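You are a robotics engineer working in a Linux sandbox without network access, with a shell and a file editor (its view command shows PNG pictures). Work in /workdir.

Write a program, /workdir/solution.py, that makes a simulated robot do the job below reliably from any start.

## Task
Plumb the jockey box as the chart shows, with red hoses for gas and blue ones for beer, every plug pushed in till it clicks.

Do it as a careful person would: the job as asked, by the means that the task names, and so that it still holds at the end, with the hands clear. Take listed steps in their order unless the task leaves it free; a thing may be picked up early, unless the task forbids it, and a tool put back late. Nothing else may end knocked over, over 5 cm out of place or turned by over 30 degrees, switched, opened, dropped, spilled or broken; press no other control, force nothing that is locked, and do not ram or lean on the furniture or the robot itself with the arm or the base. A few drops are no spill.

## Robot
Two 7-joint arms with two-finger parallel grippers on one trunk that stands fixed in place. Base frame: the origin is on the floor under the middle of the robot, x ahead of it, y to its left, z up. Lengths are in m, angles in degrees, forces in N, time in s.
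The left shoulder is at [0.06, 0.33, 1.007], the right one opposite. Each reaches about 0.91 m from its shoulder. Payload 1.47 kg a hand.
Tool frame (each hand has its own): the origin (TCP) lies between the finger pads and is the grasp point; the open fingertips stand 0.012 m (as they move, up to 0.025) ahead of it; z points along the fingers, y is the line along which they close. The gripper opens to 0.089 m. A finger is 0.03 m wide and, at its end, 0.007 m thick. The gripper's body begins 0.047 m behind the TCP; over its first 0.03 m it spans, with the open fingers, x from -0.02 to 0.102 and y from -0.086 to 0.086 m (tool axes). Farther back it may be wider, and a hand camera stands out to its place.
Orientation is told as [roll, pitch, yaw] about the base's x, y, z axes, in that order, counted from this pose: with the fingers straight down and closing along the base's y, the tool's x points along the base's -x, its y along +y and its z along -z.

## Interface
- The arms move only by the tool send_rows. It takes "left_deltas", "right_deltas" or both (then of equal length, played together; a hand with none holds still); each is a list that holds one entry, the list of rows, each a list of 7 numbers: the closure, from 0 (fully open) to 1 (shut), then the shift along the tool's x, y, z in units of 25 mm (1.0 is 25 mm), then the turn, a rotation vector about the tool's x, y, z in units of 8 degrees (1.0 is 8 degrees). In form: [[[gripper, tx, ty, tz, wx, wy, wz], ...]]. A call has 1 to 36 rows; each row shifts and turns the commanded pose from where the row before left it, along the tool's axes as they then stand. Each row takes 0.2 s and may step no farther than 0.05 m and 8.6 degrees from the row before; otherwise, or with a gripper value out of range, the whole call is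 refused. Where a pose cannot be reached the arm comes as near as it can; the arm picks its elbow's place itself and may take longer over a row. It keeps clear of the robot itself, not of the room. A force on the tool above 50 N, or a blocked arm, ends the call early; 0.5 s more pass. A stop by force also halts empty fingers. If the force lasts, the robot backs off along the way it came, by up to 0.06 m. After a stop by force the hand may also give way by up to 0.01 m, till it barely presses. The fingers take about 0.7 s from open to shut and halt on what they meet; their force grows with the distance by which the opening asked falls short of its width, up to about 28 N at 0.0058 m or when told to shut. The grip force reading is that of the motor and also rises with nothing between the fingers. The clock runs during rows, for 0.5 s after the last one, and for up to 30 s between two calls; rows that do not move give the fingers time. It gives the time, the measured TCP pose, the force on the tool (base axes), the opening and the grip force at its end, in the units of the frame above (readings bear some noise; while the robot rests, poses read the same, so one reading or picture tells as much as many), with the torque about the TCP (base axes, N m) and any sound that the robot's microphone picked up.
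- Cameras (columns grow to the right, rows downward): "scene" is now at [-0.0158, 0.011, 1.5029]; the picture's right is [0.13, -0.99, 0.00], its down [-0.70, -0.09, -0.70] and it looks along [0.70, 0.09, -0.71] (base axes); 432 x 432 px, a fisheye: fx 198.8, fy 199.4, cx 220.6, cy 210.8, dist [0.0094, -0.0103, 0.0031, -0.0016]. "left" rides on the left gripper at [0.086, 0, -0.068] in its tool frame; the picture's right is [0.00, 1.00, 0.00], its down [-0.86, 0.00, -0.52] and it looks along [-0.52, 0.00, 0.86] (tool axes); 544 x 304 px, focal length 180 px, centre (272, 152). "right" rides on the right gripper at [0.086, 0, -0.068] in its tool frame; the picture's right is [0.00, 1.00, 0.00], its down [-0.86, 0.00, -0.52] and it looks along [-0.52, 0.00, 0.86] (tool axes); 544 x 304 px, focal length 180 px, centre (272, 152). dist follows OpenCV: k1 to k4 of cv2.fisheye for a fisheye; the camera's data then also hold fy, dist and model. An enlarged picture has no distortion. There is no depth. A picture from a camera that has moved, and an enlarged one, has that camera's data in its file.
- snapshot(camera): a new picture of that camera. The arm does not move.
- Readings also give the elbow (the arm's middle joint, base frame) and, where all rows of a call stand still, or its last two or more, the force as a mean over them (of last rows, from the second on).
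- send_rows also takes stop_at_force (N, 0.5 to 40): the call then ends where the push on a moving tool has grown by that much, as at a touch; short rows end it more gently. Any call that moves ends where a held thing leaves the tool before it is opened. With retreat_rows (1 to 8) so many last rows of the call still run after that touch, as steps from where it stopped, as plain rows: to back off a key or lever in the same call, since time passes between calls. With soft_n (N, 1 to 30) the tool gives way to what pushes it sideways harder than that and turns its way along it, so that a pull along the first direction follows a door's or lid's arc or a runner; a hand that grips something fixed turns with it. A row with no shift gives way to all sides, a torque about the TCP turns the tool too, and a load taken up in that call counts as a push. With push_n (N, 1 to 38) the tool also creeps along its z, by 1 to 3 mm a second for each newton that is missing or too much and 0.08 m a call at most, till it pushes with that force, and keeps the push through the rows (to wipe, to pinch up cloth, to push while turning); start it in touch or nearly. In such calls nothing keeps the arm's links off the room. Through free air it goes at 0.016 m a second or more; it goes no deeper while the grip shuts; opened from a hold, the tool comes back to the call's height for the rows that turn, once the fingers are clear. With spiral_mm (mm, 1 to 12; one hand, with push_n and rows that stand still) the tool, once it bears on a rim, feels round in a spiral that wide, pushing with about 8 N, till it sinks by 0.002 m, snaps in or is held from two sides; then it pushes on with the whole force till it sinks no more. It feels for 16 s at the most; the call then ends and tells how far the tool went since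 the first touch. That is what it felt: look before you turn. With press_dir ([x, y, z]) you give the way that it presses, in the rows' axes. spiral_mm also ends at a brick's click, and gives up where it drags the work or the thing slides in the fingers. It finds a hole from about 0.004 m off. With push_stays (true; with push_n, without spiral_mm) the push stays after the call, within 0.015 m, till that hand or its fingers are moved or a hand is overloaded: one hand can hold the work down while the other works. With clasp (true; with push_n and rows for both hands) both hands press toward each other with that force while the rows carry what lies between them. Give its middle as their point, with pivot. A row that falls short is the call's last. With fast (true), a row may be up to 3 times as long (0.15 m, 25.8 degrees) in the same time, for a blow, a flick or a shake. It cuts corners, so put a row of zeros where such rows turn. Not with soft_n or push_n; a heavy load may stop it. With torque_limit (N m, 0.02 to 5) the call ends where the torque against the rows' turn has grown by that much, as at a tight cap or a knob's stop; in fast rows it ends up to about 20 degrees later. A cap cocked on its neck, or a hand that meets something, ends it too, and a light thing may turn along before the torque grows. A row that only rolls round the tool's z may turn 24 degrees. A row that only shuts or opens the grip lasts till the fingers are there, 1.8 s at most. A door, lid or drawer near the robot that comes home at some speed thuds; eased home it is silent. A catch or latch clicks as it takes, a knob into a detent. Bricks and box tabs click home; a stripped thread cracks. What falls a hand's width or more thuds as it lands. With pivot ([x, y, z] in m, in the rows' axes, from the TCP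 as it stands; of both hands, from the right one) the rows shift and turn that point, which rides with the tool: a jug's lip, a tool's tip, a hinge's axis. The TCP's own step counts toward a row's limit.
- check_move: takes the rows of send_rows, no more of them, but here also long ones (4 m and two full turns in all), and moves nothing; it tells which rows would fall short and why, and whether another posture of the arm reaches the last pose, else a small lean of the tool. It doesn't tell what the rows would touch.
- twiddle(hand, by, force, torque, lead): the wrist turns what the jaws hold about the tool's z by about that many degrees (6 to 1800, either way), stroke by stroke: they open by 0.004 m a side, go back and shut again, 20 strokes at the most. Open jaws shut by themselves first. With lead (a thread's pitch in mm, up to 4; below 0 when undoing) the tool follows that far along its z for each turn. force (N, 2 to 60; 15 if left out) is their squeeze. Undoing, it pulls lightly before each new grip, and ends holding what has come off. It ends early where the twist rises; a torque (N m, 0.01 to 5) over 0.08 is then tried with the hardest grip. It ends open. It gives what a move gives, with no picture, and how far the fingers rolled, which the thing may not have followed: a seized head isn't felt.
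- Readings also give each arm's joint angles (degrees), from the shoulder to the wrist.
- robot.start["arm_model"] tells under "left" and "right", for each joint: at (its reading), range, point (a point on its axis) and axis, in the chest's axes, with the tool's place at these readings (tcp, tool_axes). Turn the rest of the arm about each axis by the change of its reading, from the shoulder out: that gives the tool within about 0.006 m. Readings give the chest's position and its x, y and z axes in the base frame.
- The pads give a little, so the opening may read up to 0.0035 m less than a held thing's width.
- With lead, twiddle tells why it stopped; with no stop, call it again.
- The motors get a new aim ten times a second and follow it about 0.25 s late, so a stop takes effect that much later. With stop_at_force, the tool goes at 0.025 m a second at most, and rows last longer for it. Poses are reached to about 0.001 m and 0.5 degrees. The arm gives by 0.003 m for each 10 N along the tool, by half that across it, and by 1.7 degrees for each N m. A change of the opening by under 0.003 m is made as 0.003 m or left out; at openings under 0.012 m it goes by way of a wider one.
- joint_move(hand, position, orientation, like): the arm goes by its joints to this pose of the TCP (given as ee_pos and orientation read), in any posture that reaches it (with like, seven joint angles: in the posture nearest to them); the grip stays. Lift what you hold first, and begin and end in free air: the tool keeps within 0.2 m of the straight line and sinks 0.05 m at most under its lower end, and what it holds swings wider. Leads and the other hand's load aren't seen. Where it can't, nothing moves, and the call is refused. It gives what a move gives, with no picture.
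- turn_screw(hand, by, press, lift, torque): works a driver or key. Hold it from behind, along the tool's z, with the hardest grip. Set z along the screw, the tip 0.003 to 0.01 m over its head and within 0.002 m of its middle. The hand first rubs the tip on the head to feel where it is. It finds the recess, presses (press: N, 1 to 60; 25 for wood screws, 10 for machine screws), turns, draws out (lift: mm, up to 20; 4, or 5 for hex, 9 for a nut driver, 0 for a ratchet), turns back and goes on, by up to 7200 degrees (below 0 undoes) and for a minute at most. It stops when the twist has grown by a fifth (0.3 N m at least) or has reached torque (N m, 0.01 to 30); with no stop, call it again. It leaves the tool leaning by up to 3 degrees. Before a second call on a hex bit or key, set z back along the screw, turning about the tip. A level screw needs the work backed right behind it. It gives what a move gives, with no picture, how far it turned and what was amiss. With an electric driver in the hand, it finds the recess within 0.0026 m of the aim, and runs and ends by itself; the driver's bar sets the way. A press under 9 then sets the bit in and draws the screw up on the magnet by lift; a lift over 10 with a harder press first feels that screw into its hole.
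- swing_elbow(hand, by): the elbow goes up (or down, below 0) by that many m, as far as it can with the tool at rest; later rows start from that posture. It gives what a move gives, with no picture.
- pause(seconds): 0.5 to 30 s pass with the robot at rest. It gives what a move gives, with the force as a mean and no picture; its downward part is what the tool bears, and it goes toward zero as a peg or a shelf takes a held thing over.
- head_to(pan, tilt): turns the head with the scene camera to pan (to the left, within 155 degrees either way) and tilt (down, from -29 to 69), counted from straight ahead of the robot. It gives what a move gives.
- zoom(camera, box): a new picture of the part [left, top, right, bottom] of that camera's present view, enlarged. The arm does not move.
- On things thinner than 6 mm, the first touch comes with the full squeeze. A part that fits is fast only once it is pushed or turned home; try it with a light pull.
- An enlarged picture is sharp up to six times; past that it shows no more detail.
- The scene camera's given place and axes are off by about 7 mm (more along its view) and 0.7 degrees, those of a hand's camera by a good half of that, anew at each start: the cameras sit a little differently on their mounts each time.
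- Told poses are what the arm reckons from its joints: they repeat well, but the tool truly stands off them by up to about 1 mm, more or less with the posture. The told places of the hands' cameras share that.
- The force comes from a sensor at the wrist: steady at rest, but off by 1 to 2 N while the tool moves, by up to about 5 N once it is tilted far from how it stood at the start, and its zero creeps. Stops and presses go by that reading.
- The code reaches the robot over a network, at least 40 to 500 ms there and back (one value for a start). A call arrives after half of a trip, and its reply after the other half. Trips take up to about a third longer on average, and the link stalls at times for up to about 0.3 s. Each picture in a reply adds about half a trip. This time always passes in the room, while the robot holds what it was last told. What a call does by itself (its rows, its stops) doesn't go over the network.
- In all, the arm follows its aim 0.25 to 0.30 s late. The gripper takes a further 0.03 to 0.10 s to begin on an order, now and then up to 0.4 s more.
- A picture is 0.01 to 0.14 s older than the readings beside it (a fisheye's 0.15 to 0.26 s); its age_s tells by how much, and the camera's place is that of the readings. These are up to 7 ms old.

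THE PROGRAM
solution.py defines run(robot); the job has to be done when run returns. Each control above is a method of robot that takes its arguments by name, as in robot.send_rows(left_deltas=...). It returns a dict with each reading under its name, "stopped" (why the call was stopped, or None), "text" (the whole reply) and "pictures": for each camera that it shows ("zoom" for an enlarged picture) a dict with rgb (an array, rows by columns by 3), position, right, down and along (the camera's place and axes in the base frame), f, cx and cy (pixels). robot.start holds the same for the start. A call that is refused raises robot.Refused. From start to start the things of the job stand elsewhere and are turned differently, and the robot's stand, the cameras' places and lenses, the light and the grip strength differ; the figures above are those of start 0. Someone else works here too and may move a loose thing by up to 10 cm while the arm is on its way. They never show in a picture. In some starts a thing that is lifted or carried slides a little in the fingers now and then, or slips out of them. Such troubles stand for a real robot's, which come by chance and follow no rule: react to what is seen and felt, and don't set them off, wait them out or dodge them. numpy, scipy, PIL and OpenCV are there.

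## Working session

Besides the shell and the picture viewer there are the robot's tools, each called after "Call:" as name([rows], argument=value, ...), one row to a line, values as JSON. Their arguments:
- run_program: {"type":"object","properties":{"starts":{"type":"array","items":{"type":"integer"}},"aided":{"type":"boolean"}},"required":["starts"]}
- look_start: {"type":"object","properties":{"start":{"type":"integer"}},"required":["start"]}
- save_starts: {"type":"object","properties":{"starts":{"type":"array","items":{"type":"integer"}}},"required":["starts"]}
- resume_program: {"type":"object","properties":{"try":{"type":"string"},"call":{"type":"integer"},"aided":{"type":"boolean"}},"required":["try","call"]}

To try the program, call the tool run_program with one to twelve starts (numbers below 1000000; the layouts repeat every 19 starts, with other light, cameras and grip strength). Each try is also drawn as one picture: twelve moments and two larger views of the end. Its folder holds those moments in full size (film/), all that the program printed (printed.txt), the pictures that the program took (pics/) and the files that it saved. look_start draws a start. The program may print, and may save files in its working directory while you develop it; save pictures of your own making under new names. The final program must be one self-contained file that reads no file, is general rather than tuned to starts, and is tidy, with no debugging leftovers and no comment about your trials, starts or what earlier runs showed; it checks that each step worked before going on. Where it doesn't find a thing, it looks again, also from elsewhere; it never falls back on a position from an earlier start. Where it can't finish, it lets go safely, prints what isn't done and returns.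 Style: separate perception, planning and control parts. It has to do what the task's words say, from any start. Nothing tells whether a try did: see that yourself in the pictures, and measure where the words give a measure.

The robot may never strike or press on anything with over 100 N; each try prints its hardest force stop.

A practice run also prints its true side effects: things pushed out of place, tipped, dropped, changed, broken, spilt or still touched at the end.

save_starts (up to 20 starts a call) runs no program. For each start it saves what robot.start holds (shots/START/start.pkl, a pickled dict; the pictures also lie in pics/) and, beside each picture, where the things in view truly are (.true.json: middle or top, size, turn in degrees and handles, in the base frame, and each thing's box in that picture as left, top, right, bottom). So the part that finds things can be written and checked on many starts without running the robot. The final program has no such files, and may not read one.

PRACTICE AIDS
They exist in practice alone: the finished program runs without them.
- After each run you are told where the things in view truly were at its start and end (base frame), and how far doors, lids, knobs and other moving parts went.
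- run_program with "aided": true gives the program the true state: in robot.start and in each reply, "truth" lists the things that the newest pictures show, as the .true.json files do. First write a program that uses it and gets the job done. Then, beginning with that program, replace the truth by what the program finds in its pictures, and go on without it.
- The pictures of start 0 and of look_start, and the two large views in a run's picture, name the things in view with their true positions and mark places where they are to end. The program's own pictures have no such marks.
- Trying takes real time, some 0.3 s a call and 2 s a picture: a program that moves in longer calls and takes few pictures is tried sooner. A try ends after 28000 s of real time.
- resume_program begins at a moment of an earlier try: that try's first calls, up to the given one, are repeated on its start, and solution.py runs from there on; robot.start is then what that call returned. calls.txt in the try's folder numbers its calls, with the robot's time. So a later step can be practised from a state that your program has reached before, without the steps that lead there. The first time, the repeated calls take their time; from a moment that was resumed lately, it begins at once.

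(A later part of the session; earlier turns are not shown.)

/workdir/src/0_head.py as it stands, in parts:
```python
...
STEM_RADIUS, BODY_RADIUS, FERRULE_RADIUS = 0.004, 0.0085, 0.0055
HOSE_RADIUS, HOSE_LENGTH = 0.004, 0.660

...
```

```bash
cd /workdir && cat src/6_control.py src/7_job.py
```

```text
# ======================================================================================
# Control
# ======================================================================================

FULL_OPENING = 0.0888
PARK_POSTURE = (40, -65, -30, 130, -30, 110, -115)


class Hand:
    """One arm with its gripper and its camera."""

    def __init__(self, robot, name):
        self.robot, self.name = robot, name
        self.reply, self.closure = robot.start, 0.0
        self.pose = park_pose(name)
        self.mount = np.zeros(6)

    def read(self, what):
        return np.array(self.reply[f"{self.name}_{what}"], float)

    @property
    def tool(self):
        return self.read("ee_pos"), Rotation.from_euler("xyz", self.read("orientation"), degrees=True).as_matrix() @ FINGERS_DOWN

    @property
    def point(self):
        """The measured place of the point between the fingertips."""
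        tcp, axes = self.tool
        return tcp + axes @ HOLD_POINT

    @property
    def force(self):
        return self.read("ft_force")

    @property
    def here(self):
        """The pose last asked for, at the measured place."""
        return np.r_[self.point, self.pose[3:]]

    def rows(self, poses):
        (tcp, axes), rows = self.tool, []
        for next_tcp, next_axes in zip(*tool_of(poses)):
            shift, twist = (next_tcp - tcp) @ axes / 0.025, np.degrees(rotvec_of(axes.T @ next_axes)) / 8
            rows.append([self.closure, *shift.tolist(), *twist.tolist()])
            tcp, axes = next_tcp, next_axes
        return rows

    def send(self, rows, **options):
        self.reply = self.robot.send_rows(**{f"{self.name}_deltas": [rows]}, **options)
        trace(self, options)  #DEV
        return self.reply

    def reaches(self, waypoints):
        """Whether the arm could pass through these poses from where it is."""
        poses = through(self.pose, waypoints, step=0.3, twist=0.6)
        try:
            answer = self.robot.check_move(**{f"{self.name}_deltas": [self.rows(poses)]})
        except self.robot.Refused as refusal:
            note("   refused", refusal)  #DEV
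            return False
        if "every row is in reach" not in answer["text"]: note("   check", len(poses), answer["text"][:300])  #DEV
        return "every row is in reach" in answer["text"]

    def stand(self, count=1, **options):
        return self.send([[self.closure] + [0.0] * 6] * count, **options)

    def move(self, *waypoints, step=0.035, **options):
        """Go through these poses; True if nothing stopped the hand on its way."""
        poses = through(self.here, waypoints, step=step)
        for first in range(0, len(poses), 36):
            part = poses[first:first + 36]
            self.send(self.rows(part), **options)
            tcp, axes = self.tool
            tcps, all_axes = tool_of(part)
            away = np.linalg.norm(tcps - tcp, axis=1) + 0.1 * np.linalg.norm(all_axes - axes, axis=(1, 2))
            self.pose = part[away.argmin()]
            if self.reply["stopped"] or away[-1] > 0.02:
                return False
        self.pose = poses[-1]
        return True

    def nudge(self, shift):
        """Shift the hand's aim a little, whatever it presses on."""
        return self.send([[self.closure, *(shift @ self.tool[1] / 0.025).tolist(), 0.0, 0.0, 0.0]])

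    def go(self, *waypoints, **options):
        if not self.move(*waypoints, **options):
            raise Trouble(f"the {self.name} hand was stopped on its way")

    def jaws(self, opening):
        self.closure = float(np.clip(1 - opening / FULL_OPENING, 0, 1))
        self.stand()

    def settle_in_park(self):
        """Go by the joints to the waiting posture."""
        self.pose = park_pose(self.name)
        tcp, axes = tool_of(self.pose)
        angles = Rotation.from_matrix(axes @ FINGERS_DOWN).as_euler("xyz", degrees=True)
        self.reply = self.robot.joint_move(hand=self.name, position=tcp.tolist(), orientation=angles.tolist(),
                                           like=list(PARK_POSTURE))

    def raw_view(self, points=None, margin=0.03):
        """A picture from the hand's camera, enlarged round these points if any are given."""
        if points is None:
            return View.of(self.robot.snapshot(camera=self.name)["pictures"][self.name])
        tcp, axes = self.tool
        camera = View(None, tcp + axes @ CAMERA_PLACE, axes @ CAMERA_AXES, 180.0, np.array([272.0, 152.0]))
        pixels = camera.project(points)
        spare = margin * camera.f / np.linalg.norm(np.mean(points, 0) - camera.position)
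        half = np.clip(np.max((np.ptp(pixels, axis=0) / 2 + spare) / camera.centre), 1 / 6, 1) * camera.centre
        middle = np.clip((pixels.min(0) + pixels.max(0)) / 2, half, 2 * camera.centre - half)
        box = np.round(np.r_[middle - half, middle + half]).astype(int).tolist()
        return View.of(self.robot.zoom(camera=self.name, box=box)["pictures"]["zoom"])

    def view(self, points=None, margin=0.03):
        return self.raw_view(points, margin).corrected(self.mount)


CAMERA_PLACE = np.array([0.086, 0.0, -0.068])
CAMERA_AXES = np.array([[0.0, 1.0, 0.0], [-0.855, 0.0, -0.519], [-0.519, 0.0, 0.855]]).T


class Head:
    """The scene camera, which looks the table over in enlarged tiles."""
    TILES = [(x, y) for y in (-0.31, 0.13) for x in (-0.88, -0.44, 0, 0.44, 0.88)]

    def __init__(self, robot):
        self.robot, self.lens = robot, robot.start["pictures"]["scene"]
        self.mount = np.zeros(6)
        robot.head_to(pan=0, tilt=57)
        robot.pause(seconds=0.5)

    def pixel(self, x, y):
        """Where the fisheye shows the direction (x, y, 1) of the camera's frame."""
        lens, slope = self.lens, np.hypot(x, y) + 1e-9
        angle = np.arctan(slope)
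        angle *= 1 + sum(k * angle ** (2 * i + 2) for i, k in enumerate(lens["dist"]))
        return lens["cx"] + lens["f"] * angle * x / slope, lens["cy"] + lens["fy"] * angle * y / slope

    def tile(self, x, y, half=0.23):
        box = [self.pixel(x - half, y)[0], self.pixel(x, y - half)[1],
               self.pixel(x + half, y)[0], self.pixel(x, y + half)[1]]
        return View.of(self.robot.zoom(camera="scene", box=[round(edge) for edge in box])["pictures"]["zoom"])

    def raw_views(self):
        return [self.tile(x, y) for x, y in self.TILES]


# ======================================================================================
# The job
# ======================================================================================

START_GAP = 0.004
SEARCH = 0.001 * np.array([(0, 0), (0, 2), (0, -2), (0, 4), (0, -4), (2, 1), (-2, 1), (2, -1.5), (-2, -1.5)])


class Job:
    def __init__(self, robot):
        self.hands = {name: Hand(robot, name) for name in HANDS}
        for hand in self.hands.values():
            hand.settle_in_park()
        self.head = Head(robot)
        self.bench = None
        self.misses = []

    # ---- Getting to know the bench ----

    def look_round(self):
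        tiles = self.head.raw_views()
        fixtures, table = find_fixtures(table_view(tiles, 0.74))
        if sorted(fixture.kind for fixture in fixtures) != ["box", "keg", "keg", "regulator"]:
            raise Trouble("the two kegs, the regulator and the box were not all found")
        self.bench = bench = Bench(table, fixtures)
        sightings = []
        for tile in tiles:
            rings = find_rings(tile)
            sightings += [("scene", tile, fixture, match_rings(tile, rings, fixture, [0, 1], 0.012)) for fixture in fixtures]
        for hand in self.hands.values():
            sightings += self.tour(hand)
        mounts = adjust([sighting for sighting in sightings if sighting[3] is not None], fixtures)
        self.head.mount = mounts["scene"]
        for name, hand in self.hands.items():
            hand.mount = mounts[name]
        bench.table = float(np.median([fixture.middle[2] - KINDS[fixture.kind][2] for fixture in fixtures]))
        top = table_view([tile.corrected(self.head.mount) for tile in tiles], bench.table)
        bench.colour, bench.outline = find_table(top, bench.table, fixtures)
        kegs = sorted((fixture for fixture in fixtures if fixture.kind == "keg"), key=lambda keg: greenness(top, keg))
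        for keg, drink in zip(kegs, DRINKS):
            keg.drinks = (drink, drink)
        for fixture in fixtures:
            if fixture.kind != "keg":
                fixture.drinks = DRINKS if reads_cider(top, fixture, 1) > reads_cider(top, fixture, 0) else DRINKS[::-1]
        bench.sockets = [Socket(fixture, index) for fixture in fixtures for index in (0, 1)]
        note_bench(self, sightings, mounts)  #DEV

    def tour(self, hand):
        """Show a hand's camera the nearest keg and panel from several sides."""
        sightings, side = [], SIDE[hand.name]
        keg, panel = (max((fixture for fixture in self.bench.fixtures if (fixture.kind == "keg") == is_keg),
                          key=lambda fixture: side * fixture.middle[1]) for is_keg in (True, False))
        stops = [(keg, pose_at(keg.middle + [-0.02, 0, 0.15], side * np.radians(yaw), np.radians(pitch)))
                 for yaw, pitch in ((190, 13), (100, 18), (95, 75), (135, 75))]
        for yaw, rise in ((45, 0.15), (0, 0.09)):
            yaw = bearing(panel.back) + side * np.radians(yaw)
            stops.append((panel, pose_at(panel.middle - 0.2 * heading(yaw) + rise * UP, yaw, -0.2)))
        for fixture, pose in stops:
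            ways = ([pose], [aloft(pose, hand.name, self.bench), pose])
            way = next((way for way in ways if way_is_clear([hand.pose] + way, self.bench, 0.04) and hand.reaches(way)), None)
            if way is not None:
                hand.go(*way)
                view = hand.raw_view(fixture.points, 0.07)
                sightings.append((hand.name, view, fixture, match_rings(view, find_rings(view), fixture, [0, 1], 0.06)))
        self.withdraw(hand)
        return sightings

    def look_over(self):
        bench = self.bench
        top = table_view([tile.corrected(self.head.mount) for tile in self.head.raw_views()], bench.table)
        survey = survey_table(top, bench.table, bench.colour, bench.sockets)
        note_survey(self, top, survey)  #DEV
        return survey

    # ---- Handling ----

    def withdraw(self, hand):
        way = [aloft(hand.pose, hand.name, self.bench), park_pose(hand.name)]
        if hand.reaches(way):
            hand.move(*way)
        else:
            hand.move(np.r_[way[0][:3], hand.pose[3:]])
        hand.settle_in_park()

    def choose(self, survey):
        for plan in plans(survey, self.bench):
            if sum(np.linalg.norm(plan.grasp.pose[:3] - miss) < 0.01 for miss in self.misses) < 2:
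                if self.hands[plan.grasp.hand].reaches(plan.waypoints):
                    return plan
        return None

    def sight_plug(self, hand, grasp):
        """Look at a plug from close by and say how to take it."""
        bench, point = self.bench, grasp.pose[:3]
        top = close_up(hand.view([point], 0.045), point, bench)
        plugs = [plug for plug in find_plugs(top, bench.table, grasp.colour, bench.colour) if plug.score > 0.72
                 and np.linalg.norm(plug.at(HOLD_DISTANCE) - point) < 0.015 and plug.axis @ grasp.plug.axis > 0.9]
        if not plugs:
            raise Trouble("the plug is not where it was seen")
        plug = plugs[0]
        note("   sight", round(plug.score, 2), ((plug.at(HOLD_DISTANCE) - point) * 1000).round(1), np.degrees(wrap(bearing(plug.axis) - grasp.pose[3])).round(1), finger_room(plug.at(HOLD_DISTANCE), plug.axis, clutter_of(top, bench.table), 0.0115))  #DEV
        return pose_at(plug.at(HOLD_DISTANCE), grasp.pose[3] + wrap(bearing(plug.axis) - grasp.pose[3]), grasp.pose[4])

    def touch_table(self, hand, pose):
        """Lower the hand at this pose till the fingertips just touch the table."""
        level = self.bench.table + fingertip_drop(pose[4])
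        low = np.r_[pose[:2], level, pose[3:]]
        hand.go(moved(low, 0.024 * UP), stop_at_force=8)
        hand.go(moved(low, 0.0035 * UP), step=0.003, stop_at_force=4)
        rest = hand.force[2]
        for _ in range(9):
            hand.nudge(np.r_[0.5 * (low[:2] - hand.point[:2]), -0.001])
            if hand.force[2] - rest > 1.3:
                break
        note("   touch", round((hand.point[2] - level) * 1000, 1), ((hand.point - low[:3])[:2] * 1000).round(1), round(hand.point[2] - fingertip_drop(pose[4]), 4))  #DEV
        if abs(hand.point[2] - level) > 0.004:
            raise Trouble("the fingertips did not come down on the table")
        hand.nudge((0.0005 + 0.0003 * (hand.force[2] - rest)) * UP)

    def take(self, hand, plan):
        grasp = plan.grasp
        hand.jaws(grasp.opening)
        hand.go(plan.approach[0])
        hand.go(*plan.approach[1:], stop_at_force=8)
        pose = self.sight_plug(hand, grasp) if grasp.plug else grasp.pose
        self.touch_table(hand, pose)
        hand.jaws(0)
        low, high = (0.0135, 0.0195) if grasp.plug else (0.002, 0.0105)
        if not low < hand.read("width") < high:
            raise Trouble("the fingers did not close on the plug or hose alone")
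        grip = grasp.grip
        grip.tip[2] = self.bench.table + BODY_RADIUS - hand.point[2]
        note_held(hand, "taken", grip)  #DEV
        return grip

    def find_mouth(self, hand, socket, start):
        """Bring the plug's tip into the socket, feeling round the place where it should be."""
        inward, axes = socket.fixture.inward, axes_at(start[3], np.pi / 2 * socket.on_keg)
        for left, up in SEARCH:
            aim = moved(start, axes @ [0, left, up])
            hand.go(aim, step=0.004, stop_at_force=8)
            hand.go(aim)
            hand.move(moved(aim, (START_GAP + 0.008) * inward), step=0.0016, stop_at_force=9)
            depth = (hand.point - start[:3]) @ inward - START_GAP
            note("   mouth", left, up, round(depth * 1000, 1))  #DEV
            if depth > 0.003:
                return True
            hand.go(moved(hand.here, -0.003 * inward))
        return False

    def press_in(self, hand, socket, rest):
        """Push straight on, giving way sideways, till the plug clicks."""
        inward = socket.fixture.inward
        for _ in range(16):
            force = hand.force - rest
            if -force @ inward > 36:
                break
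            reply = hand.nudge(0.0028 * inward + 0.00015 * (force - inward * (force @ inward)))
            if "snap" in reply["text"] or "click" in reply["text"]:
                return True
        return False

    def push_home(self, hand, socket, grip):
        yaw, inward, rest = hand.pose[3], socket.fixture.inward, hand.force
        view = hand.view([hand.point, socket.point], 0.025)
        point, fit = locate_ring(view, socket.point, inward, socket.colour, 0.01)
        note("   ring", round(fit, 2), ((point - socket.point) * 1000).round(1))  #DEV
        note_held(hand, "standoff", grip)  #DEV
        if fit < 0.45:
            raise Trouble(f"{socket} is not where it was seen")
        start = moved(grip.pose_before(socket, yaw, START_GAP), point - socket.point)
        clicked = self.find_mouth(hand, socket, start) and self.press_in(hand, socket, rest)
        note("   depth", round(((hand.point - start[:3]) @ inward - START_GAP) * 1000, 1), (hand.force - rest).round(1))  #DEV
        hand.nudge(0.0004 * (hand.force - rest))
        if not clicked:
            hand.move(moved(hand.here, -0.04 * inward), step=0.005)
            raise Trouble(f"no click at {socket}")
        socket.filled = True

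    def put_back(self, hand, plan):
        """Carry what the hand still holds back to where it lay."""
        way = [plan.grasp.hover] + plan.carry
        nearest = int(np.argmin([np.linalg.norm(pose[:3] - hand.point) for pose in way]))
        if hand.move(*way[nearest::-1], stop_at_force=10):
            self.set_down(hand)

    def set_down(self, hand):
        low = np.r_[hand.pose[:2], self.bench.table + fingertip_drop(hand.pose[4]) + 0.002, hand.pose[3:]]
        hand.move(low, step=0.004, stop_at_force=4)

    def let_go(self, hand, opening=0.032):
        hand.jaws(opening)
        hand.move(moved(hand.here, -0.08 * hand.tool[1][:, 2]), stop_at_force=8)

    def carry_out(self, plan):
        hand, holding = self.hands[plan.grasp.hand], False
        note_plan(plan)  #DEV
        try:
            grip = self.take(hand, plan)
            holding = True
            hand.go(*plan.carry, stop_at_force=10)
            if plan.socket:
                self.push_home(hand, plan.socket, grip)
            else:
                self.set_down(hand)
        except Trouble as trouble:
            print(f"{trouble}; trying again")
            note("TROUBLE", trouble)  #DEV
            self.misses.append(plan.grasp.pose[:3])
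            if holding:
                self.put_back(hand, plan)
        self.let_go(hand, plan.grasp.opening)
        self.withdraw(hand)

    def work(self):
        self.look_round()
        for _ in range(13):
            if all(socket.filled for socket in self.bench.sockets):
                break
            plan = self.choose(self.look_over())
            if plan is None:
                break
            self.carry_out(plan)
        self.look_over()  #DEV
        print("not done:", [str(socket) for socket in self.bench.sockets if not socket.filled])


def run(robot):
    Job(robot).work()
```

```bash
cd /workdir && cat src/2_hoses.py devtail.py mk.py; sed -i 's/HOSE_RADIUS, HOSE_LENGTH = 0.004, 0.660/HOSE_RADIUS, HOSE_LENGTH = 0.004, 0.650/' src/0_head.py && python mk.py dev
```

```text
# ---- Hoses ---------------------------------------------------------------------------

@dataclass(eq=False)
class Socket:
    fixture: Fixture
    index: int
    filled: bool = False

    @property
    def point(self):
        return self.fixture.points[self.index]

    @property
    def colour(self):
        return self.fixture.colours[self.index]

    @property
    def drink(self):
        return self.fixture.drinks[self.index]

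    @property
    def on_keg(self):
        return self.fixture.kind == "keg"

    def at(self, distance):
        return self.point + distance * self.fixture.inward

    def __str__(self):
        return f"the {self.colour} {self.drink} socket of the {self.fixture.kind}"


@dataclass(eq=False)
class Hose:
    """A traced hose; an end is a Plug, a filled Socket or None where it runs out of sight."""
    colour: str
    ends: tuple
    path: np.ndarray

    def other(self, end):
        return self.ends[1] if end is self.ends[0] else self.ends[0]

    def path_from(self, end):
        return self.path if end is self.ends[0] else self.path[::-1]


def centre_lines(rgb, level):
    """Points on the middle lines of the tubes in a colour map, with their directions."""
    shaded = level * rgb.max(-1) / max(np.percentile(rgb.max(-1)[level > 0.5], 70), 1)
    dx, dy, dxx, dxy, dyy = (ndimage.gaussian_filter(shaded, 2.2, order=order)
                             for order in ((0, 1), (1, 0), (0, 2), (1, 1), (2, 0)))
    rows, columns = np.nonzero(level > 0.5)
    dx, dy, dxx, dxy, dyy = (d[rows, columns] for d in (dx, dy, dxx, dxy, dyy))
    along = 0.5 * np.arctan2(2 * dxy, dxx - dyy)
    bulge = np.hypot((dxx - dyy) / 2, dxy) - (dxx + dyy) / 2
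    across = np.column_stack([-np.sin(along), np.cos(along)])
    shift = (dx * across[:, 0] + dy * across[:, 1]) / np.maximum(bulge, 1e-6)
    crest = (bulge > 0.015) & (np.abs(shift) < 0.75) & (np.abs(dxx + dyy) < 1.5 * bulge)
    points = (np.column_stack([columns, rows]) + shift[:, None] * across)[crest]
    tree, free, kept = cKDTree(points), np.ones(len(points), bool), []
    for i in np.argsort(-bulge[crest]):
        if free[i]:
            kept.append(i)
            free[tree.query_ball_point(points[i], 2.5)] = False
    return points[kept], along[crest][kept]


class Tracer:
    """Finds the smoothest ways along the hoses of one colour in a top view of 1 mm a pixel."""

    def __init__(self, top, table, colour, covered, ends):
        self.top, self.table, self.colour, self.ends = top, table, colour, ends
        level = colour_map(top.rgb, colour)
        bodies = np.zeros(level.shape, np.uint8)
        for end in ends:
            line = np.round(top.project([end.at(-0.004), end.at(BODY_END + 0.004)])).astype(int)
            cv2.line(bodies, tuple(line[0]), tuple(line[1]), 1, 19)
        points, angles = centre_lines(top.rgb, level * (1 - bodies))
        self.count = len(points)
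        roots = np.array([top.project(end.at(FERRULE_END)) for end in ends])
        outward = np.array([bearing(top.project(end.at(FERRULE_END - 0.01)) - root) for end, root in zip(ends, roots)])
        self.points = np.vstack([points, points, roots, roots])
        angles = np.r_[angles, angles + np.pi, outward, outward + np.pi]
        passable = np.maximum(level, 0.9 * np.maximum(covered, bodies))
        self.links, self.costs = self.link(angles, cv2.dilate(passable, np.ones((2, 2))))

    def link(self, angles, passable):
        """Join points that a hose could run through one after the other; bends and gaps cost."""
        pairs = cKDTree(self.points).query_pairs(190, output_type="ndarray")
        start, stop = np.vstack([pairs, pairs[:, ::-1]]).T
        chord = self.points[stop] - self.points[start]
        length, direction = np.linalg.norm(chord, axis=1), np.arctan2(chord[:, 1], chord[:, 0])
        first, last = wrap(angles[start] - direction), wrap(angles[stop] - direction)
        good = (length > 5) & (np.abs(first) < 0.7) & (np.abs(last) < 0.7)
        start, stop, chord, length, first, last = (a[good] for a in (start, stop, chord, length, first, last))
        steps = np.linspace(0.03, 0.97, 20)[:, None]
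        gap = 1 - sample(passable, self.points[start][:, None] + steps * chord[:, None]).mean(1)
        costs = (40 * (first ** 2 + first * last + last ** 2) / length + 0.3 * gap * length
                 + 0.002 * length + 0.03 * np.maximum(length - 16, 0))
        good = gap * length < 40
        return np.array([start[good], stop[good]]), costs[good]

    def trace(self, first, second, taken):
        """The way from one end to another (or as far as it goes), avoiding points already taken."""
        size = len(self.points)
        span = np.linalg.norm(np.subtract(*self.points[self.links]), axis=1)
        graph = sparse.csr_matrix((self.costs + 0.05 * span * taken[self.links[1]], self.links), (size, size))
        source = 2 * self.count + first
        costs, before = csgraph.dijkstra(graph, indices=source, return_predecessors=True)
        if second is None:
            run = np.zeros(size)
            for node in np.argsort(costs)[1:np.isfinite(costs).sum()]:
                run[node] = run[before[node]] + np.linalg.norm(self.points[node] - self.points[before[node]])
            node = int(np.argmax(np.where(run < 1000 * HOSE_LENGTH, 0.05 * run - costs, -np.inf)))
        else:
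            node = 2 * self.count + len(self.ends) + second
        cost, nodes = costs[node], [node]
        while before[nodes[-1]] >= 0:
            nodes.append(before[nodes[-1]])
        pixels = self.points[nodes[::-1]]
        run = arc_lengths(pixels)
        even = np.linspace(0, run[-1], int(run[-1] / 2) + 2)
        return cost, np.column_stack([np.interp(even, run, pixels[:, k]) for k in (0, 1)])

    def hose(self, first, second, pixels):
        """Lift a way into space: a hose comes down to the table some way from a socket."""
        ends = (self.ends[first], None if second is None else self.ends[second])
        run, heights = arc_lengths(pixels) / 1000, np.full(len(pixels), self.table + HOSE_RADIUS)
        for end, distance in zip(ends, (run, run[-1] - run)):
            if isinstance(end, Socket):
                heights += (end.point[2] - self.table) * (1 + np.cos(np.pi * ramp(distance, 0, 0.16))) / 2
        rays = self.top.ray(pixels)
        return Hose(self.colour, ends, self.top.position + rays * ((heights - self.top.position[2]) / rays[:, 2])[:, None])

    def explain(self, pairs, whole):
        """Trace these pairs of ends; the cost says how badly they explain the picture."""
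        taken, total, hoses = np.zeros(len(self.points), bool), 0.0, []
        distance = np.full(len(self.points), np.inf)
        for first, second in pairs:
            cost, pixels = self.trace(first, second, taken)
            hose = self.hose(first, second, pixels)
            excess = arc_lengths(hose.path)[-1] - HOSE_LENGTH
            if second is None:
                total += 6 - 20 * min(excess, 0)
            else:
                spread = 0.008 + 0.008 * sum(isinstance(end, Socket) for end in hose.ends)
                total += 3 * np.log1p((excess / spread) ** 2 / 2) + 30 * abs(excess)
            total += min(cost, 60)
            distance = np.minimum(distance, cKDTree(pixels).query(self.points)[0])
            taken = distance < 3
            hoses.append(hose)
        return total + whole * 0.15 * np.sum(distance[:self.count] > 6), hoses


def pairings(ends, hoses):
    """All ways to share these ends out among at most so many hoses."""
    if not ends:
        yield []
    elif hoses:
        for mate in ends[1:] + [None]:
            for rest in pairings([end for end in ends[1:] if end != mate], hoses - 1):
                yield [(ends[0], mate)] + rest


def trace_hoses(top, table, colour, covered, ends, count):
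    """The `count` unfinished hoses of one colour, and by how much no other pairing explains them."""
    if not ends:
        return [], 0.0
    tracer = Tracer(top, table, colour, covered, ends)
    results = []
    for pairs in pairings(list(range(len(ends))), count):
        if not any(second is not None and isinstance(ends[first], Socket) and isinstance(ends[second], Socket)
                   for first, second in pairs):
            results.append(min((tracer.explain(order, count == 2) for order in itertools.permutations(pairs)),
                               key=lambda result: result[0]))
    results.sort(key=lambda result: result[0])
    return results[0][1], results[1][0] - results[0][0] if len(results) > 1 else np.inf


@dataclass
class Survey:
    """What lies on the table: loose plugs, unfinished hoses and every spot that shows a hose."""
    plugs: list
    hoses: list
    certainty: dict
    clutter: np.ndarray

    def hose_of(self, end):
        return next((hose for hose in self.hoses if any(end is other for other in hose.ends)), None)


def blank_out(top, points, radius):
    """A mask of the top view that covers what stands at these points."""
    mask = np.zeros(top.rgb.shape[:2], np.uint8)
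    for point in points:
        scale = top.f / (top.position[2] - point[2])
        cv2.circle(mask, tuple(np.round(top.project(point)).astype(int)), int(radius * scale), 1, -1)
    return mask


def survey_table(top, table, table_colour, sockets):
    """Read the loose plugs and the unfinished hoses from a top view of the whole table."""
    rgb = top.rgb.copy()
    rgb[blank_out(top, [socket.point for socket in sockets], RING_RADIUS + 0.003) > 0] = 0
    rgb[blank_out(top, [socket.at(-0.02) for socket in sockets if socket.filled], 0.012) > 0] = 0
    top = View(rgb, top.position, top.axes, top.f, top.centre)
    masks = {}
    for colour in COLOURS:
        mask = (colour_map(rgb, colour) > 0.5).astype(np.uint8)
        masks[colour] = mask & ~cv2.dilate(cv2.morphologyEx(mask, cv2.MORPH_OPEN, np.ones((40, 40))), np.ones((31, 31)))
        rgb[mask > masks[colour]] = 0
    kegs = {id(socket.fixture): socket.fixture.middle for socket in sockets if socket.on_keg}.values()
    hidden = blank_out(top, [np.r_[keg[:2], table + rise] for keg in kegs for rise in (0, 0.05, 0.1)], KEG_RADIUS)
    survey = Survey([], [], {}, top.at_height(np.argwhere((masks["red"] | masks["blue"])[::2, ::2])[:, ::-1] * 2,
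                                               table + HOSE_RADIUS))
    for colour, other in zip(COLOURS, COLOURS[::-1]):
        filled = [socket for socket in sockets if socket.filled and socket.colour == colour]
        done = {socket.drink for socket in filled if socket.on_keg}
        plugs = find_plugs(top, table, colour, table_colour)[:4 - len(filled)]
        plugs = [plug for plug in plugs if plug.score > 0.76]
        covered = np.maximum(hidden, cv2.dilate(masks[other], np.ones((5, 5))))
        ends = [socket for socket in filled if socket.drink not in done] + plugs
        hoses, survey.certainty[colour] = trace_hoses(top, table, colour, covered, ends, 2 - len(done))
        survey.plugs += plugs
        survey.hoses += hoses
    return survey



# ---------------- dev only
import pickle as _pk, time as _t
_LOG=open('log.txt','w') if __name__!='sol' else None
def note(*a):
    s=' '.join(str(x) for x in a)
    if _LOG: _LOG.write(s+'\n'); _LOG.flush()
def trace(h,options):
    r=h.reply
    extra=[l for l in r['text'].split('\n') if not l.startswith(('left_','right_','chest','head pan','time_s')) and 'joints allow' not in l and l.strip()]
    n=h.name
    note(f"   t{r['time_s']} {n[0]} {h.point.round(4).tolist()} {r[n+'_orientation']} F{r[n+'_ft_force']} w{r[n+'_width']} q{np.round(r[n+'_joint angles']).astype(int).tolist()}",options or '',extra or '')
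def keep(name,obj):
    if _LOG: _pk.dump(obj,open(name+'.pkl','wb'))
def plain(v): return dict(rgb=v.rgb,position=v.position,axes=v.axes,f=v.f,centre=v.centre)
def note_bench(job,sightings,mounts):
    b=job.bench
    note('table',round(b.table,4),[(s[0][0],s[2].kind[:3],s[3] is not None) for s in sightings if s[0]!='scene'])
    note({c:(np.r_[o[:3]*1000,np.degrees(o[3:])]).round(1).tolist() for c,o in mounts.items()})
    for f in b.fixtures: note('  ',f.kind,f.drinks,(f.points*1000).round(1).tolist(),round(np.linalg.norm(f.points[0]-f.points[1])*1000,1))
_N=[0]
def note_survey(job,top,sv):
    _N[0]+=1
    def nm(e): return 'none' if e is None else (f'P({e.face[0]:.2f},{e.face[1]:.2f},{np.degrees(bearing(e.axis)):.0f},{e.score:.2f})' if isinstance(e,Plug) else f'S({e.fixture.kind[:3]},{e.drink})')
    note(f'SURVEY {_N[0]} call {getattr(job.head.robot,"_n","")}',{k:round(float(v),1) for k,v in sv.certainty.items()},[f'{h.colour[0]} {nm(h.ends[0])}-{nm(h.ends[1])} {arc_lengths(h.path)[-1]:.3f}' for h in sv.hoses])
    if not _LOG: return
    a=top.rgb[:,:,::-1].copy()
    cv2.imwrite(f'top{_N[0]:02d}.png',a)
    for h,c in zip(sv.hoses,[(0,255,255),(255,0,255),(0,255,0),(255,255,255)]):
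        cv2.polylines(a,[np.round(top.project(h.path)).astype(np.int32)],False,c,2)
    for p in sv.plugs:
        u=np.round(top.project([p.at(-0.03),p.at(0.03)])).astype(int); cv2.arrowedLine(a,tuple(u[0]),tuple(u[1]),(0,0,0),2)
    cv2.imwrite(f'sv{_N[0]:02d}.jpg',a)
    b=job.bench
    keep(f'state{_N[0]:02d}',dict(top=dict(plain(top),rgb=None),table=b.table,colour=b.colour,outline=b.outline,fixtures=[(f.kind,f.points,f.drinks) for f in b.fixtures],filled=[s.filled for s in b.sockets],mounts={'scene':job.head.mount,**{n:h.mount for n,h in job.hands.items()}}))
def note_plan(plan):
    g=plan.grasp
    note('PLAN',g.hand,g.colour,'plug' if g.plug else f'hose {g.behind:.2f}',g.pose[:3].round(3),round(np.degrees(g.pose[3])),g.opening,'->',plan.socket or '',plan.carry[-1][:3].round(3),round(np.degrees(plan.carry[-1][3])))
def resume_hand(robot,name,yaw,pitch,closure=1.0):
    h=Hand(robot,name); h.closure=closure; h.pose=pose_at(h.point,np.radians(yaw),np.radians(pitch)); return h
_H=[0]
def note_held(hand,what,grip):
    _H[0]+=1
    v=hand.view([hand.point],0.03)
    keep(f'held{_H[0]:02d}',dict(view=plain(v),tool=hand.tool,lean=grip.lean,tip=grip.tip.copy(),what=what,width=hand.read('width'),hand=hand.name))
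    note(f'   held{_H[0]:02d}',what,(grip.tip*1000).round(1),'call',getattr(hand.robot,'_n',''))
import glob,sys,re
# mk.py [final|dev|<extra file>]: join the parts
mode=sys.argv[1] if len(sys.argv)>1 else 'dev'
src=''.join(open(f).read() for f in sorted(glob.glob('/workdir/src/*.py')))
open('/workdir/sol.py','w').write(src+open('/workdir/devtail.py').read())
if mode=='final':
    src=''.join(l for l in src.splitlines(True) if '#DEV' not in l)
    open('/workdir/solution.py','w').write(src.rstrip()+'\n')
elif mode!='lib':
    extra=open('/workdir/devtail.py').read()
    if mode!='dev': extra+=open(mode).read()
    open('/workdir/solution.py','w').write(src+extra)
```

Call:
run_program(starts=[46])

```text
start 46: the program ran to its end; ended at 808 s after 553 calls; force stops 0; side effects: jockey red hose a on the floor; jockey red hose b on the floor; picture: runs/019_start46/film.png
truly, at the start (base frame, m): blue hose middle [0.269, -0.063, 0.744]; blue hose plug middle [0.249, 0.283, 0.748], turned -179.0 degrees; blue hose plug middle [0.287, -0.407, 0.748], turned 179.0 degrees; red hose middle [0.343, 0.139, 0.748]; red hose plug middle [0.355, 0.476, 0.748], turned 167.0 degrees; red hose plug middle [0.363, -0.201, 0.749], turned -92.0 degrees; blue hose middle [0.367, -0.083, 0.744]; blue hose plug middle [0.372, 0.261, 0.748], turned -178.0 degrees; blue hose plug middle [0.359, -0.426, 0.748], turned -159.0 degrees; red hose middle [0.395, -0.01, 0.744]; red hose plug middle [0.39, 0.335, 0.748], turned 178.0 degrees; red hose plug middle [0.399, -0.356, 0.748], turned 179.0 degrees; twin gas regulator middle [0.551, 0.149, 0.873], turned -90.0 degrees; small stout keg middle [0.521, 0.338, 0.823], turned -72.0 degrees
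truly, at the end (base frame, m): blue hose middle [0.397, -0.228, 0.869]; blue hose plug middle [0.504, -0.115, 0.8], turned -39.0 degrees; blue hose plug middle [0.533, -0.343, 0.917], turned -121.0 degrees; red hose middle [0.432, -0.092, 0.832]; red hose plug middle [0.478, 0.111, 0.792], turned -56.0 degrees; red hose plug middle [0.536, -0.291, 0.917], turned -120.0 degrees; blue hose middle [0.409, 0.147, 0.854]; blue hose plug middle [0.529, 0.313, 0.917], turned -60.0 degrees; blue hose plug middle [0.505, -0.045, 0.8], turned -147.0 degrees; red hose middle [0.218, 0.028, 0.03]; red hose plug middle [0.202, -0.312, 0.008], turned -8.0 degrees; red hose plug middle [0.239, 0.358, 0.009], turned 138.0 degrees
no click at the red stout socket of the regulator; trying again
not done: ['the red stout socket of the regulator', 'the red stout socket of the keg']
```

```bash
cd /workdir && grep -v "^   t[0-9]" runs/019_start46/log.txt | cut -c1-260
```

```text
table 0.7407 [('l', 'keg', True), ('l', 'keg', True), ('l', 'keg', False), ('l', 'keg', True), ('l', 'reg', True), ('l', 'reg', True), ('r', 'keg', True), ('r', 'keg', True), ('r', 'keg', True), ('r', 'keg', True), ('r', 'box', True), ('r', 'box', True)]
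{'scene': [-0.1, 1.5, 3.6, 0.0, -0.2, 0.2], 'left': [6.8, 2.6, -2.6, 0.1, 0.3, -0.0], 'right': [-2.1, 0.2, 10.4, 0.2, 0.1, -0.4]}
   regulator ('stout', 'cider') [[472.0, 181.1, 791.9], [471.9, 117.1, 791.7]] 64.0
   box ('stout', 'cider') [[516.2, -46.6, 801.0], [514.5, -116.5, 801.1]] 70.0
   keg ('stout', 'stout') [[515.2, 363.2, 906.6], [530.9, 313.6, 906.6]] 52.1
   keg ('cider', 'cider') [[537.4, -292.3, 906.9], [534.3, -344.2, 906.9]] 51.9
SURVEY 1 call 67 {'red': 46.2, 'blue': 252.2} ['r P(0.39,0.35,91,0.99)-P(0.40,-0.37,-89,0.99) 0.648', 'r P(0.36,-0.21,-95,0.99)-P(0.36,0.49,80,0.99) 0.651', 'b P(0.37,0.27,92,0.99)-P(0.36,-0.44,-91,0.97) 0.648', 'b P(0.25,0.29,93,0.99)-P(0.29,-0.42,-87,0.98) 0
PLAN left red plug [0.353 0.467 0.749] 80 0.032 -> the red cider socket of the regulator [0.397 0.117 0.791] 0
   sight 0.98 [ 2.5 -0.5  0. ] 0.4 0.05
   touch 0.1 [ 0.3 -0.1] 0.7408
   held01 taken [35.   0.   0.9] call 81
   ring 0.81 [-0.  -1.2  0.6]
   held02 standoff [35.   0.   0.9] call 84
   mouth 0.0 0.0 1.4
   mouth 0.0 0.002 4.6
   depth 14.7 [-15.6  -0.1   1.3]
SURVEY 2 call 114 {'red': 48.8, 'blue': 161.7} ['r S(reg,cider)-P(0.38,-0.24,-91,0.99) 0.657', 'r P(0.39,0.35,92,0.99)-P(0.40,-0.37,-89,0.99) 0.648', 'b P(0.37,0.27,92,0.99)-P(0.36,-0.44,-91,0.98) 0.651', 'b P(0.23,0.28,80,0.99)-P(0.29,-0.42,-87,0.98) 0.649']
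PLAN right blue plug [ 0.359 -0.418  0.749] -91 0.032 -> the blue stout socket of the box [ 0.441 -0.045  0.802] -1
   sight 0.97 [1.4 0.1 0. ] -0.1 0.05
   touch -0.0 [0.6 0.8] 0.7407
   held03 taken [35.   0.  -1.1] call 128
   ring 0.81 [ 0.   0.5 -1.2]
   held04 standoff [35.   0.  -1.1] call 131
   mouth 0.0 0.0 4.8
   depth 15.9 [-14.5  -0.5   2.5]
SURVEY 3 call 157 {'red': 79.3, 'blue': 21.0} ['r S(reg,cider)-P(0.40,-0.25,-70,0.98) 0.656', 'r P(0.40,-0.37,-90,0.99)-P(0.39,0.35,91,0.99) 0.649', 'b S(box,stout)-P(0.37,0.30,46,0.99) 0.668', 'b P(0.23,0.28,80,0.99)-P(0.29,-0.42,-87,0.98) 0.649']
PLAN left blue plug [0.23  0.265 0.749] 80 0.032 -> the blue cider socket of the box [ 0.439 -0.115  0.802] -1
   sight 0.97 [2.3 0.  0. ] 0.1 0.05
   touch -0.2 [-0.2  0.2] 0.7405
   held05 taken [35.   0.  -1.3] call 172
   ring 0.56 [-0.  -0.2 -0.5]
   held06 standoff [35.   0.  -1.3] call 175
   mouth 0.0 0.0 2.4
   mouth 0.0 0.002 4.5
   depth 15.9 [-15.    2.1   0.6]
SURVEY 4 call 205 {'red': 76.5, 'blue': 246.5} ['r S(reg,cider)-P(0.39,-0.24,-58,1.00) 0.655', 'r P(0.39,0.35,92,0.99)-P(0.40,-0.37,-90,0.99) 0.649', 'b S(box,stout)-P(0.36,0.31,51,0.98) 0.664', 'b S(box,cider)-P(0.32,-0.47,-53,0.98) 0.656']
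PLAN right red hose 0.06 [ 0.402 -0.289  0.745] -91 0.026 ->  [ 0.296 -0.14   0.761] -91
   touch 0.4 [0.2 0.2] 0.7411
   held07 taken [35.  0.  5.] call 218
SURVEY 5 call 235 {'red': 21.3, 'blue': 242.7} ['r S(reg,cider)-P(0.39,-0.24,-54,0.99) 0.655', 'r P(0.38,0.38,114,0.99)-P(0.22,-0.26,-123,0.99) 0.648', 'b S(box,stout)-P(0.36,0.31,52,0.98) 0.660', 'b S(box,cider)-P(0.32,-0.47,-51,0.98) 0.656']
PLAN right red hose 0.04 [ 0.253 -0.205  0.745] -126 0.026 ->  [ 0.296 -0.139  0.761] -126
   touch -0.0 [-0.1 -0.1] 0.7407
   held08 taken [35.   0.   5.3] call 248
SURVEY 6 call 265 {'red': 62.9, 'blue': 246.7} ['r S(reg,cider)-P(0.39,-0.24,-53,0.99) 0.655', 'r P(0.24,-0.18,-148,0.99)-P(0.38,0.39,112,0.99) 0.647', 'b S(box,stout)-P(0.36,0.31,52,0.99) 0.660', 'b S(box,cider)-P(0.32,-0.47,-51,0.98) 0.656']
PLAN right red plug [ 0.252 -0.171  0.749] -148 0.032 -> the red stout socket of the regulator [0.397 0.181 0.791] 0
   sight 0.97 [2.4 0.2 0. ] 1.4 0.047091337981149985
   touch -0.3 [-0.5 -0.1] 0.7404
   held09 taken [35.   0.   0.5] call 280
   ring 0.83 [-0.  -0.4  0.1]
   held10 standoff [35.   0.   0.5] call 283
   mouth 0.0 0.0 3.1
   depth 32.4 [-24.6  -2.4   1.6]
TROUBLE no click at the red stout socket of the regulator
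SURVEY 7 call 321 {'red': 21.7, 'blue': 1.2} ['r S(reg,cider)-P(0.34,-0.27,-55,0.99) 0.638', 'b S(box,stout)-P(0.36,0.31,61,0.98) 0.656', 'b S(box,cider)-P(0.31,-0.45,-62,0.99) 0.656']
PLAN right red plug [ 0.331 -0.255  0.749] -55 0.032 -> the red cider socket of the keg [ 0.538 -0.292  0.982] -120
   sight 0.98 [0.8 0.9 0. ] -0.2 0.05
   touch -0.1 [ 0.1 -0. ] 0.7406
   held11 taken [35.   0.   0.7] call 335
   ring 0.8 [0.6 0.2 0. ]
   held12 standoff [35.   0.   0.7] call 338
   mouth 0.0 0.0 0.2
   mouth 0.0 0.002 0.3
   mouth 0.0 -0.002 0.3
   mouth 0.0 0.004 0.1
   mouth 0.0 -0.004 0.1
   mouth 0.002 0.001 0.1
   mouth -0.002 0.001 5.5
   depth 17.1 [ 0.2 -0.1 15.9]
SURVEY 8 call 387 {'red': 0.0, 'blue': 0.9} ['b S(box,stout)-P(0.47,0.10,40,0.95) 0.661', 'b S(box,cider)-P(0.31,-0.45,-61,0.99) 0.657']
PLAN right blue plug [ 0.298 -0.435  0.749] -61 0.032 -> the blue cider socket of the keg [ 0.535 -0.344  0.982] -120
   sight 0.98 [0.4 0.7 0. ] -0.3 0.05
   touch -0.0 [0.4 0.2] 0.7407
   held13 taken [35.   0.   1.1] call 401
   ring 0.81 [ 0.4 -0.1  0. ]
   held14 standoff [35.   0.   1.1] call 404
   mouth 0.0 0.0 0.3
   mouth 0.0 0.002 0.2
   mouth 0.0 -0.002 0.1
   mouth 0.0 0.004 0.1
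   mouth 0.0 -0.004 0.2
   mouth 0.002 0.001 0.2
   mouth -0.002 0.001 5.7
   depth 17.1 [-0.2 -0.1 17. ]
SURVEY 9 call 453 {'red': 0.0, 'blue': inf} ['b S(box,stout)-P(0.47,0.10,37,0.98) 0.657']
PLAN left blue hose 0.06 [0.409 0.057 0.745] 24 0.026 ->  [0.355 0.091 0.761] 99
   touch 0.8 [-0.3 -0.3] 0.7415
   held15 taken [35.   0.   4.8] call 466
SURVEY 10 call 483 {'red': 0.0, 'blue': inf} ['b S(box,stout)-P(0.36,0.25,26,0.99) 0.656']
PLAN left blue plug [0.346 0.24  0.749] 26 0.032 -> the blue stout socket of the keg [0.531 0.313 0.982] 120
   sight 0.98 [ 0.8 -0.6  0. ] -0.0 0.05
   touch 0.2 [0.2 0.1] 0.7409
   held16 taken [35.  0.  0.] call 497
   ring 0.67 [0.1 0.3 0. ]
   held17 standoff [35.  0.  0.] call 500
   mouth 0.0 0.0 1.4
   mouth 0.0 0.002 0.3
   mouth 0.0 -0.002 0.6
   mouth 0.0 0.004 0.6
   mouth 0.0 -0.004 0.6
   mouth 0.002 0.001 6.0
   depth 17.5 [-1.4  0.4 12.8]
SURVEY 11 call 544 {'red': 0.0, 'blue': 0.0} []
SURVEY 12 call 554 {'red': 0.0, 'blue': 0.0} []
```

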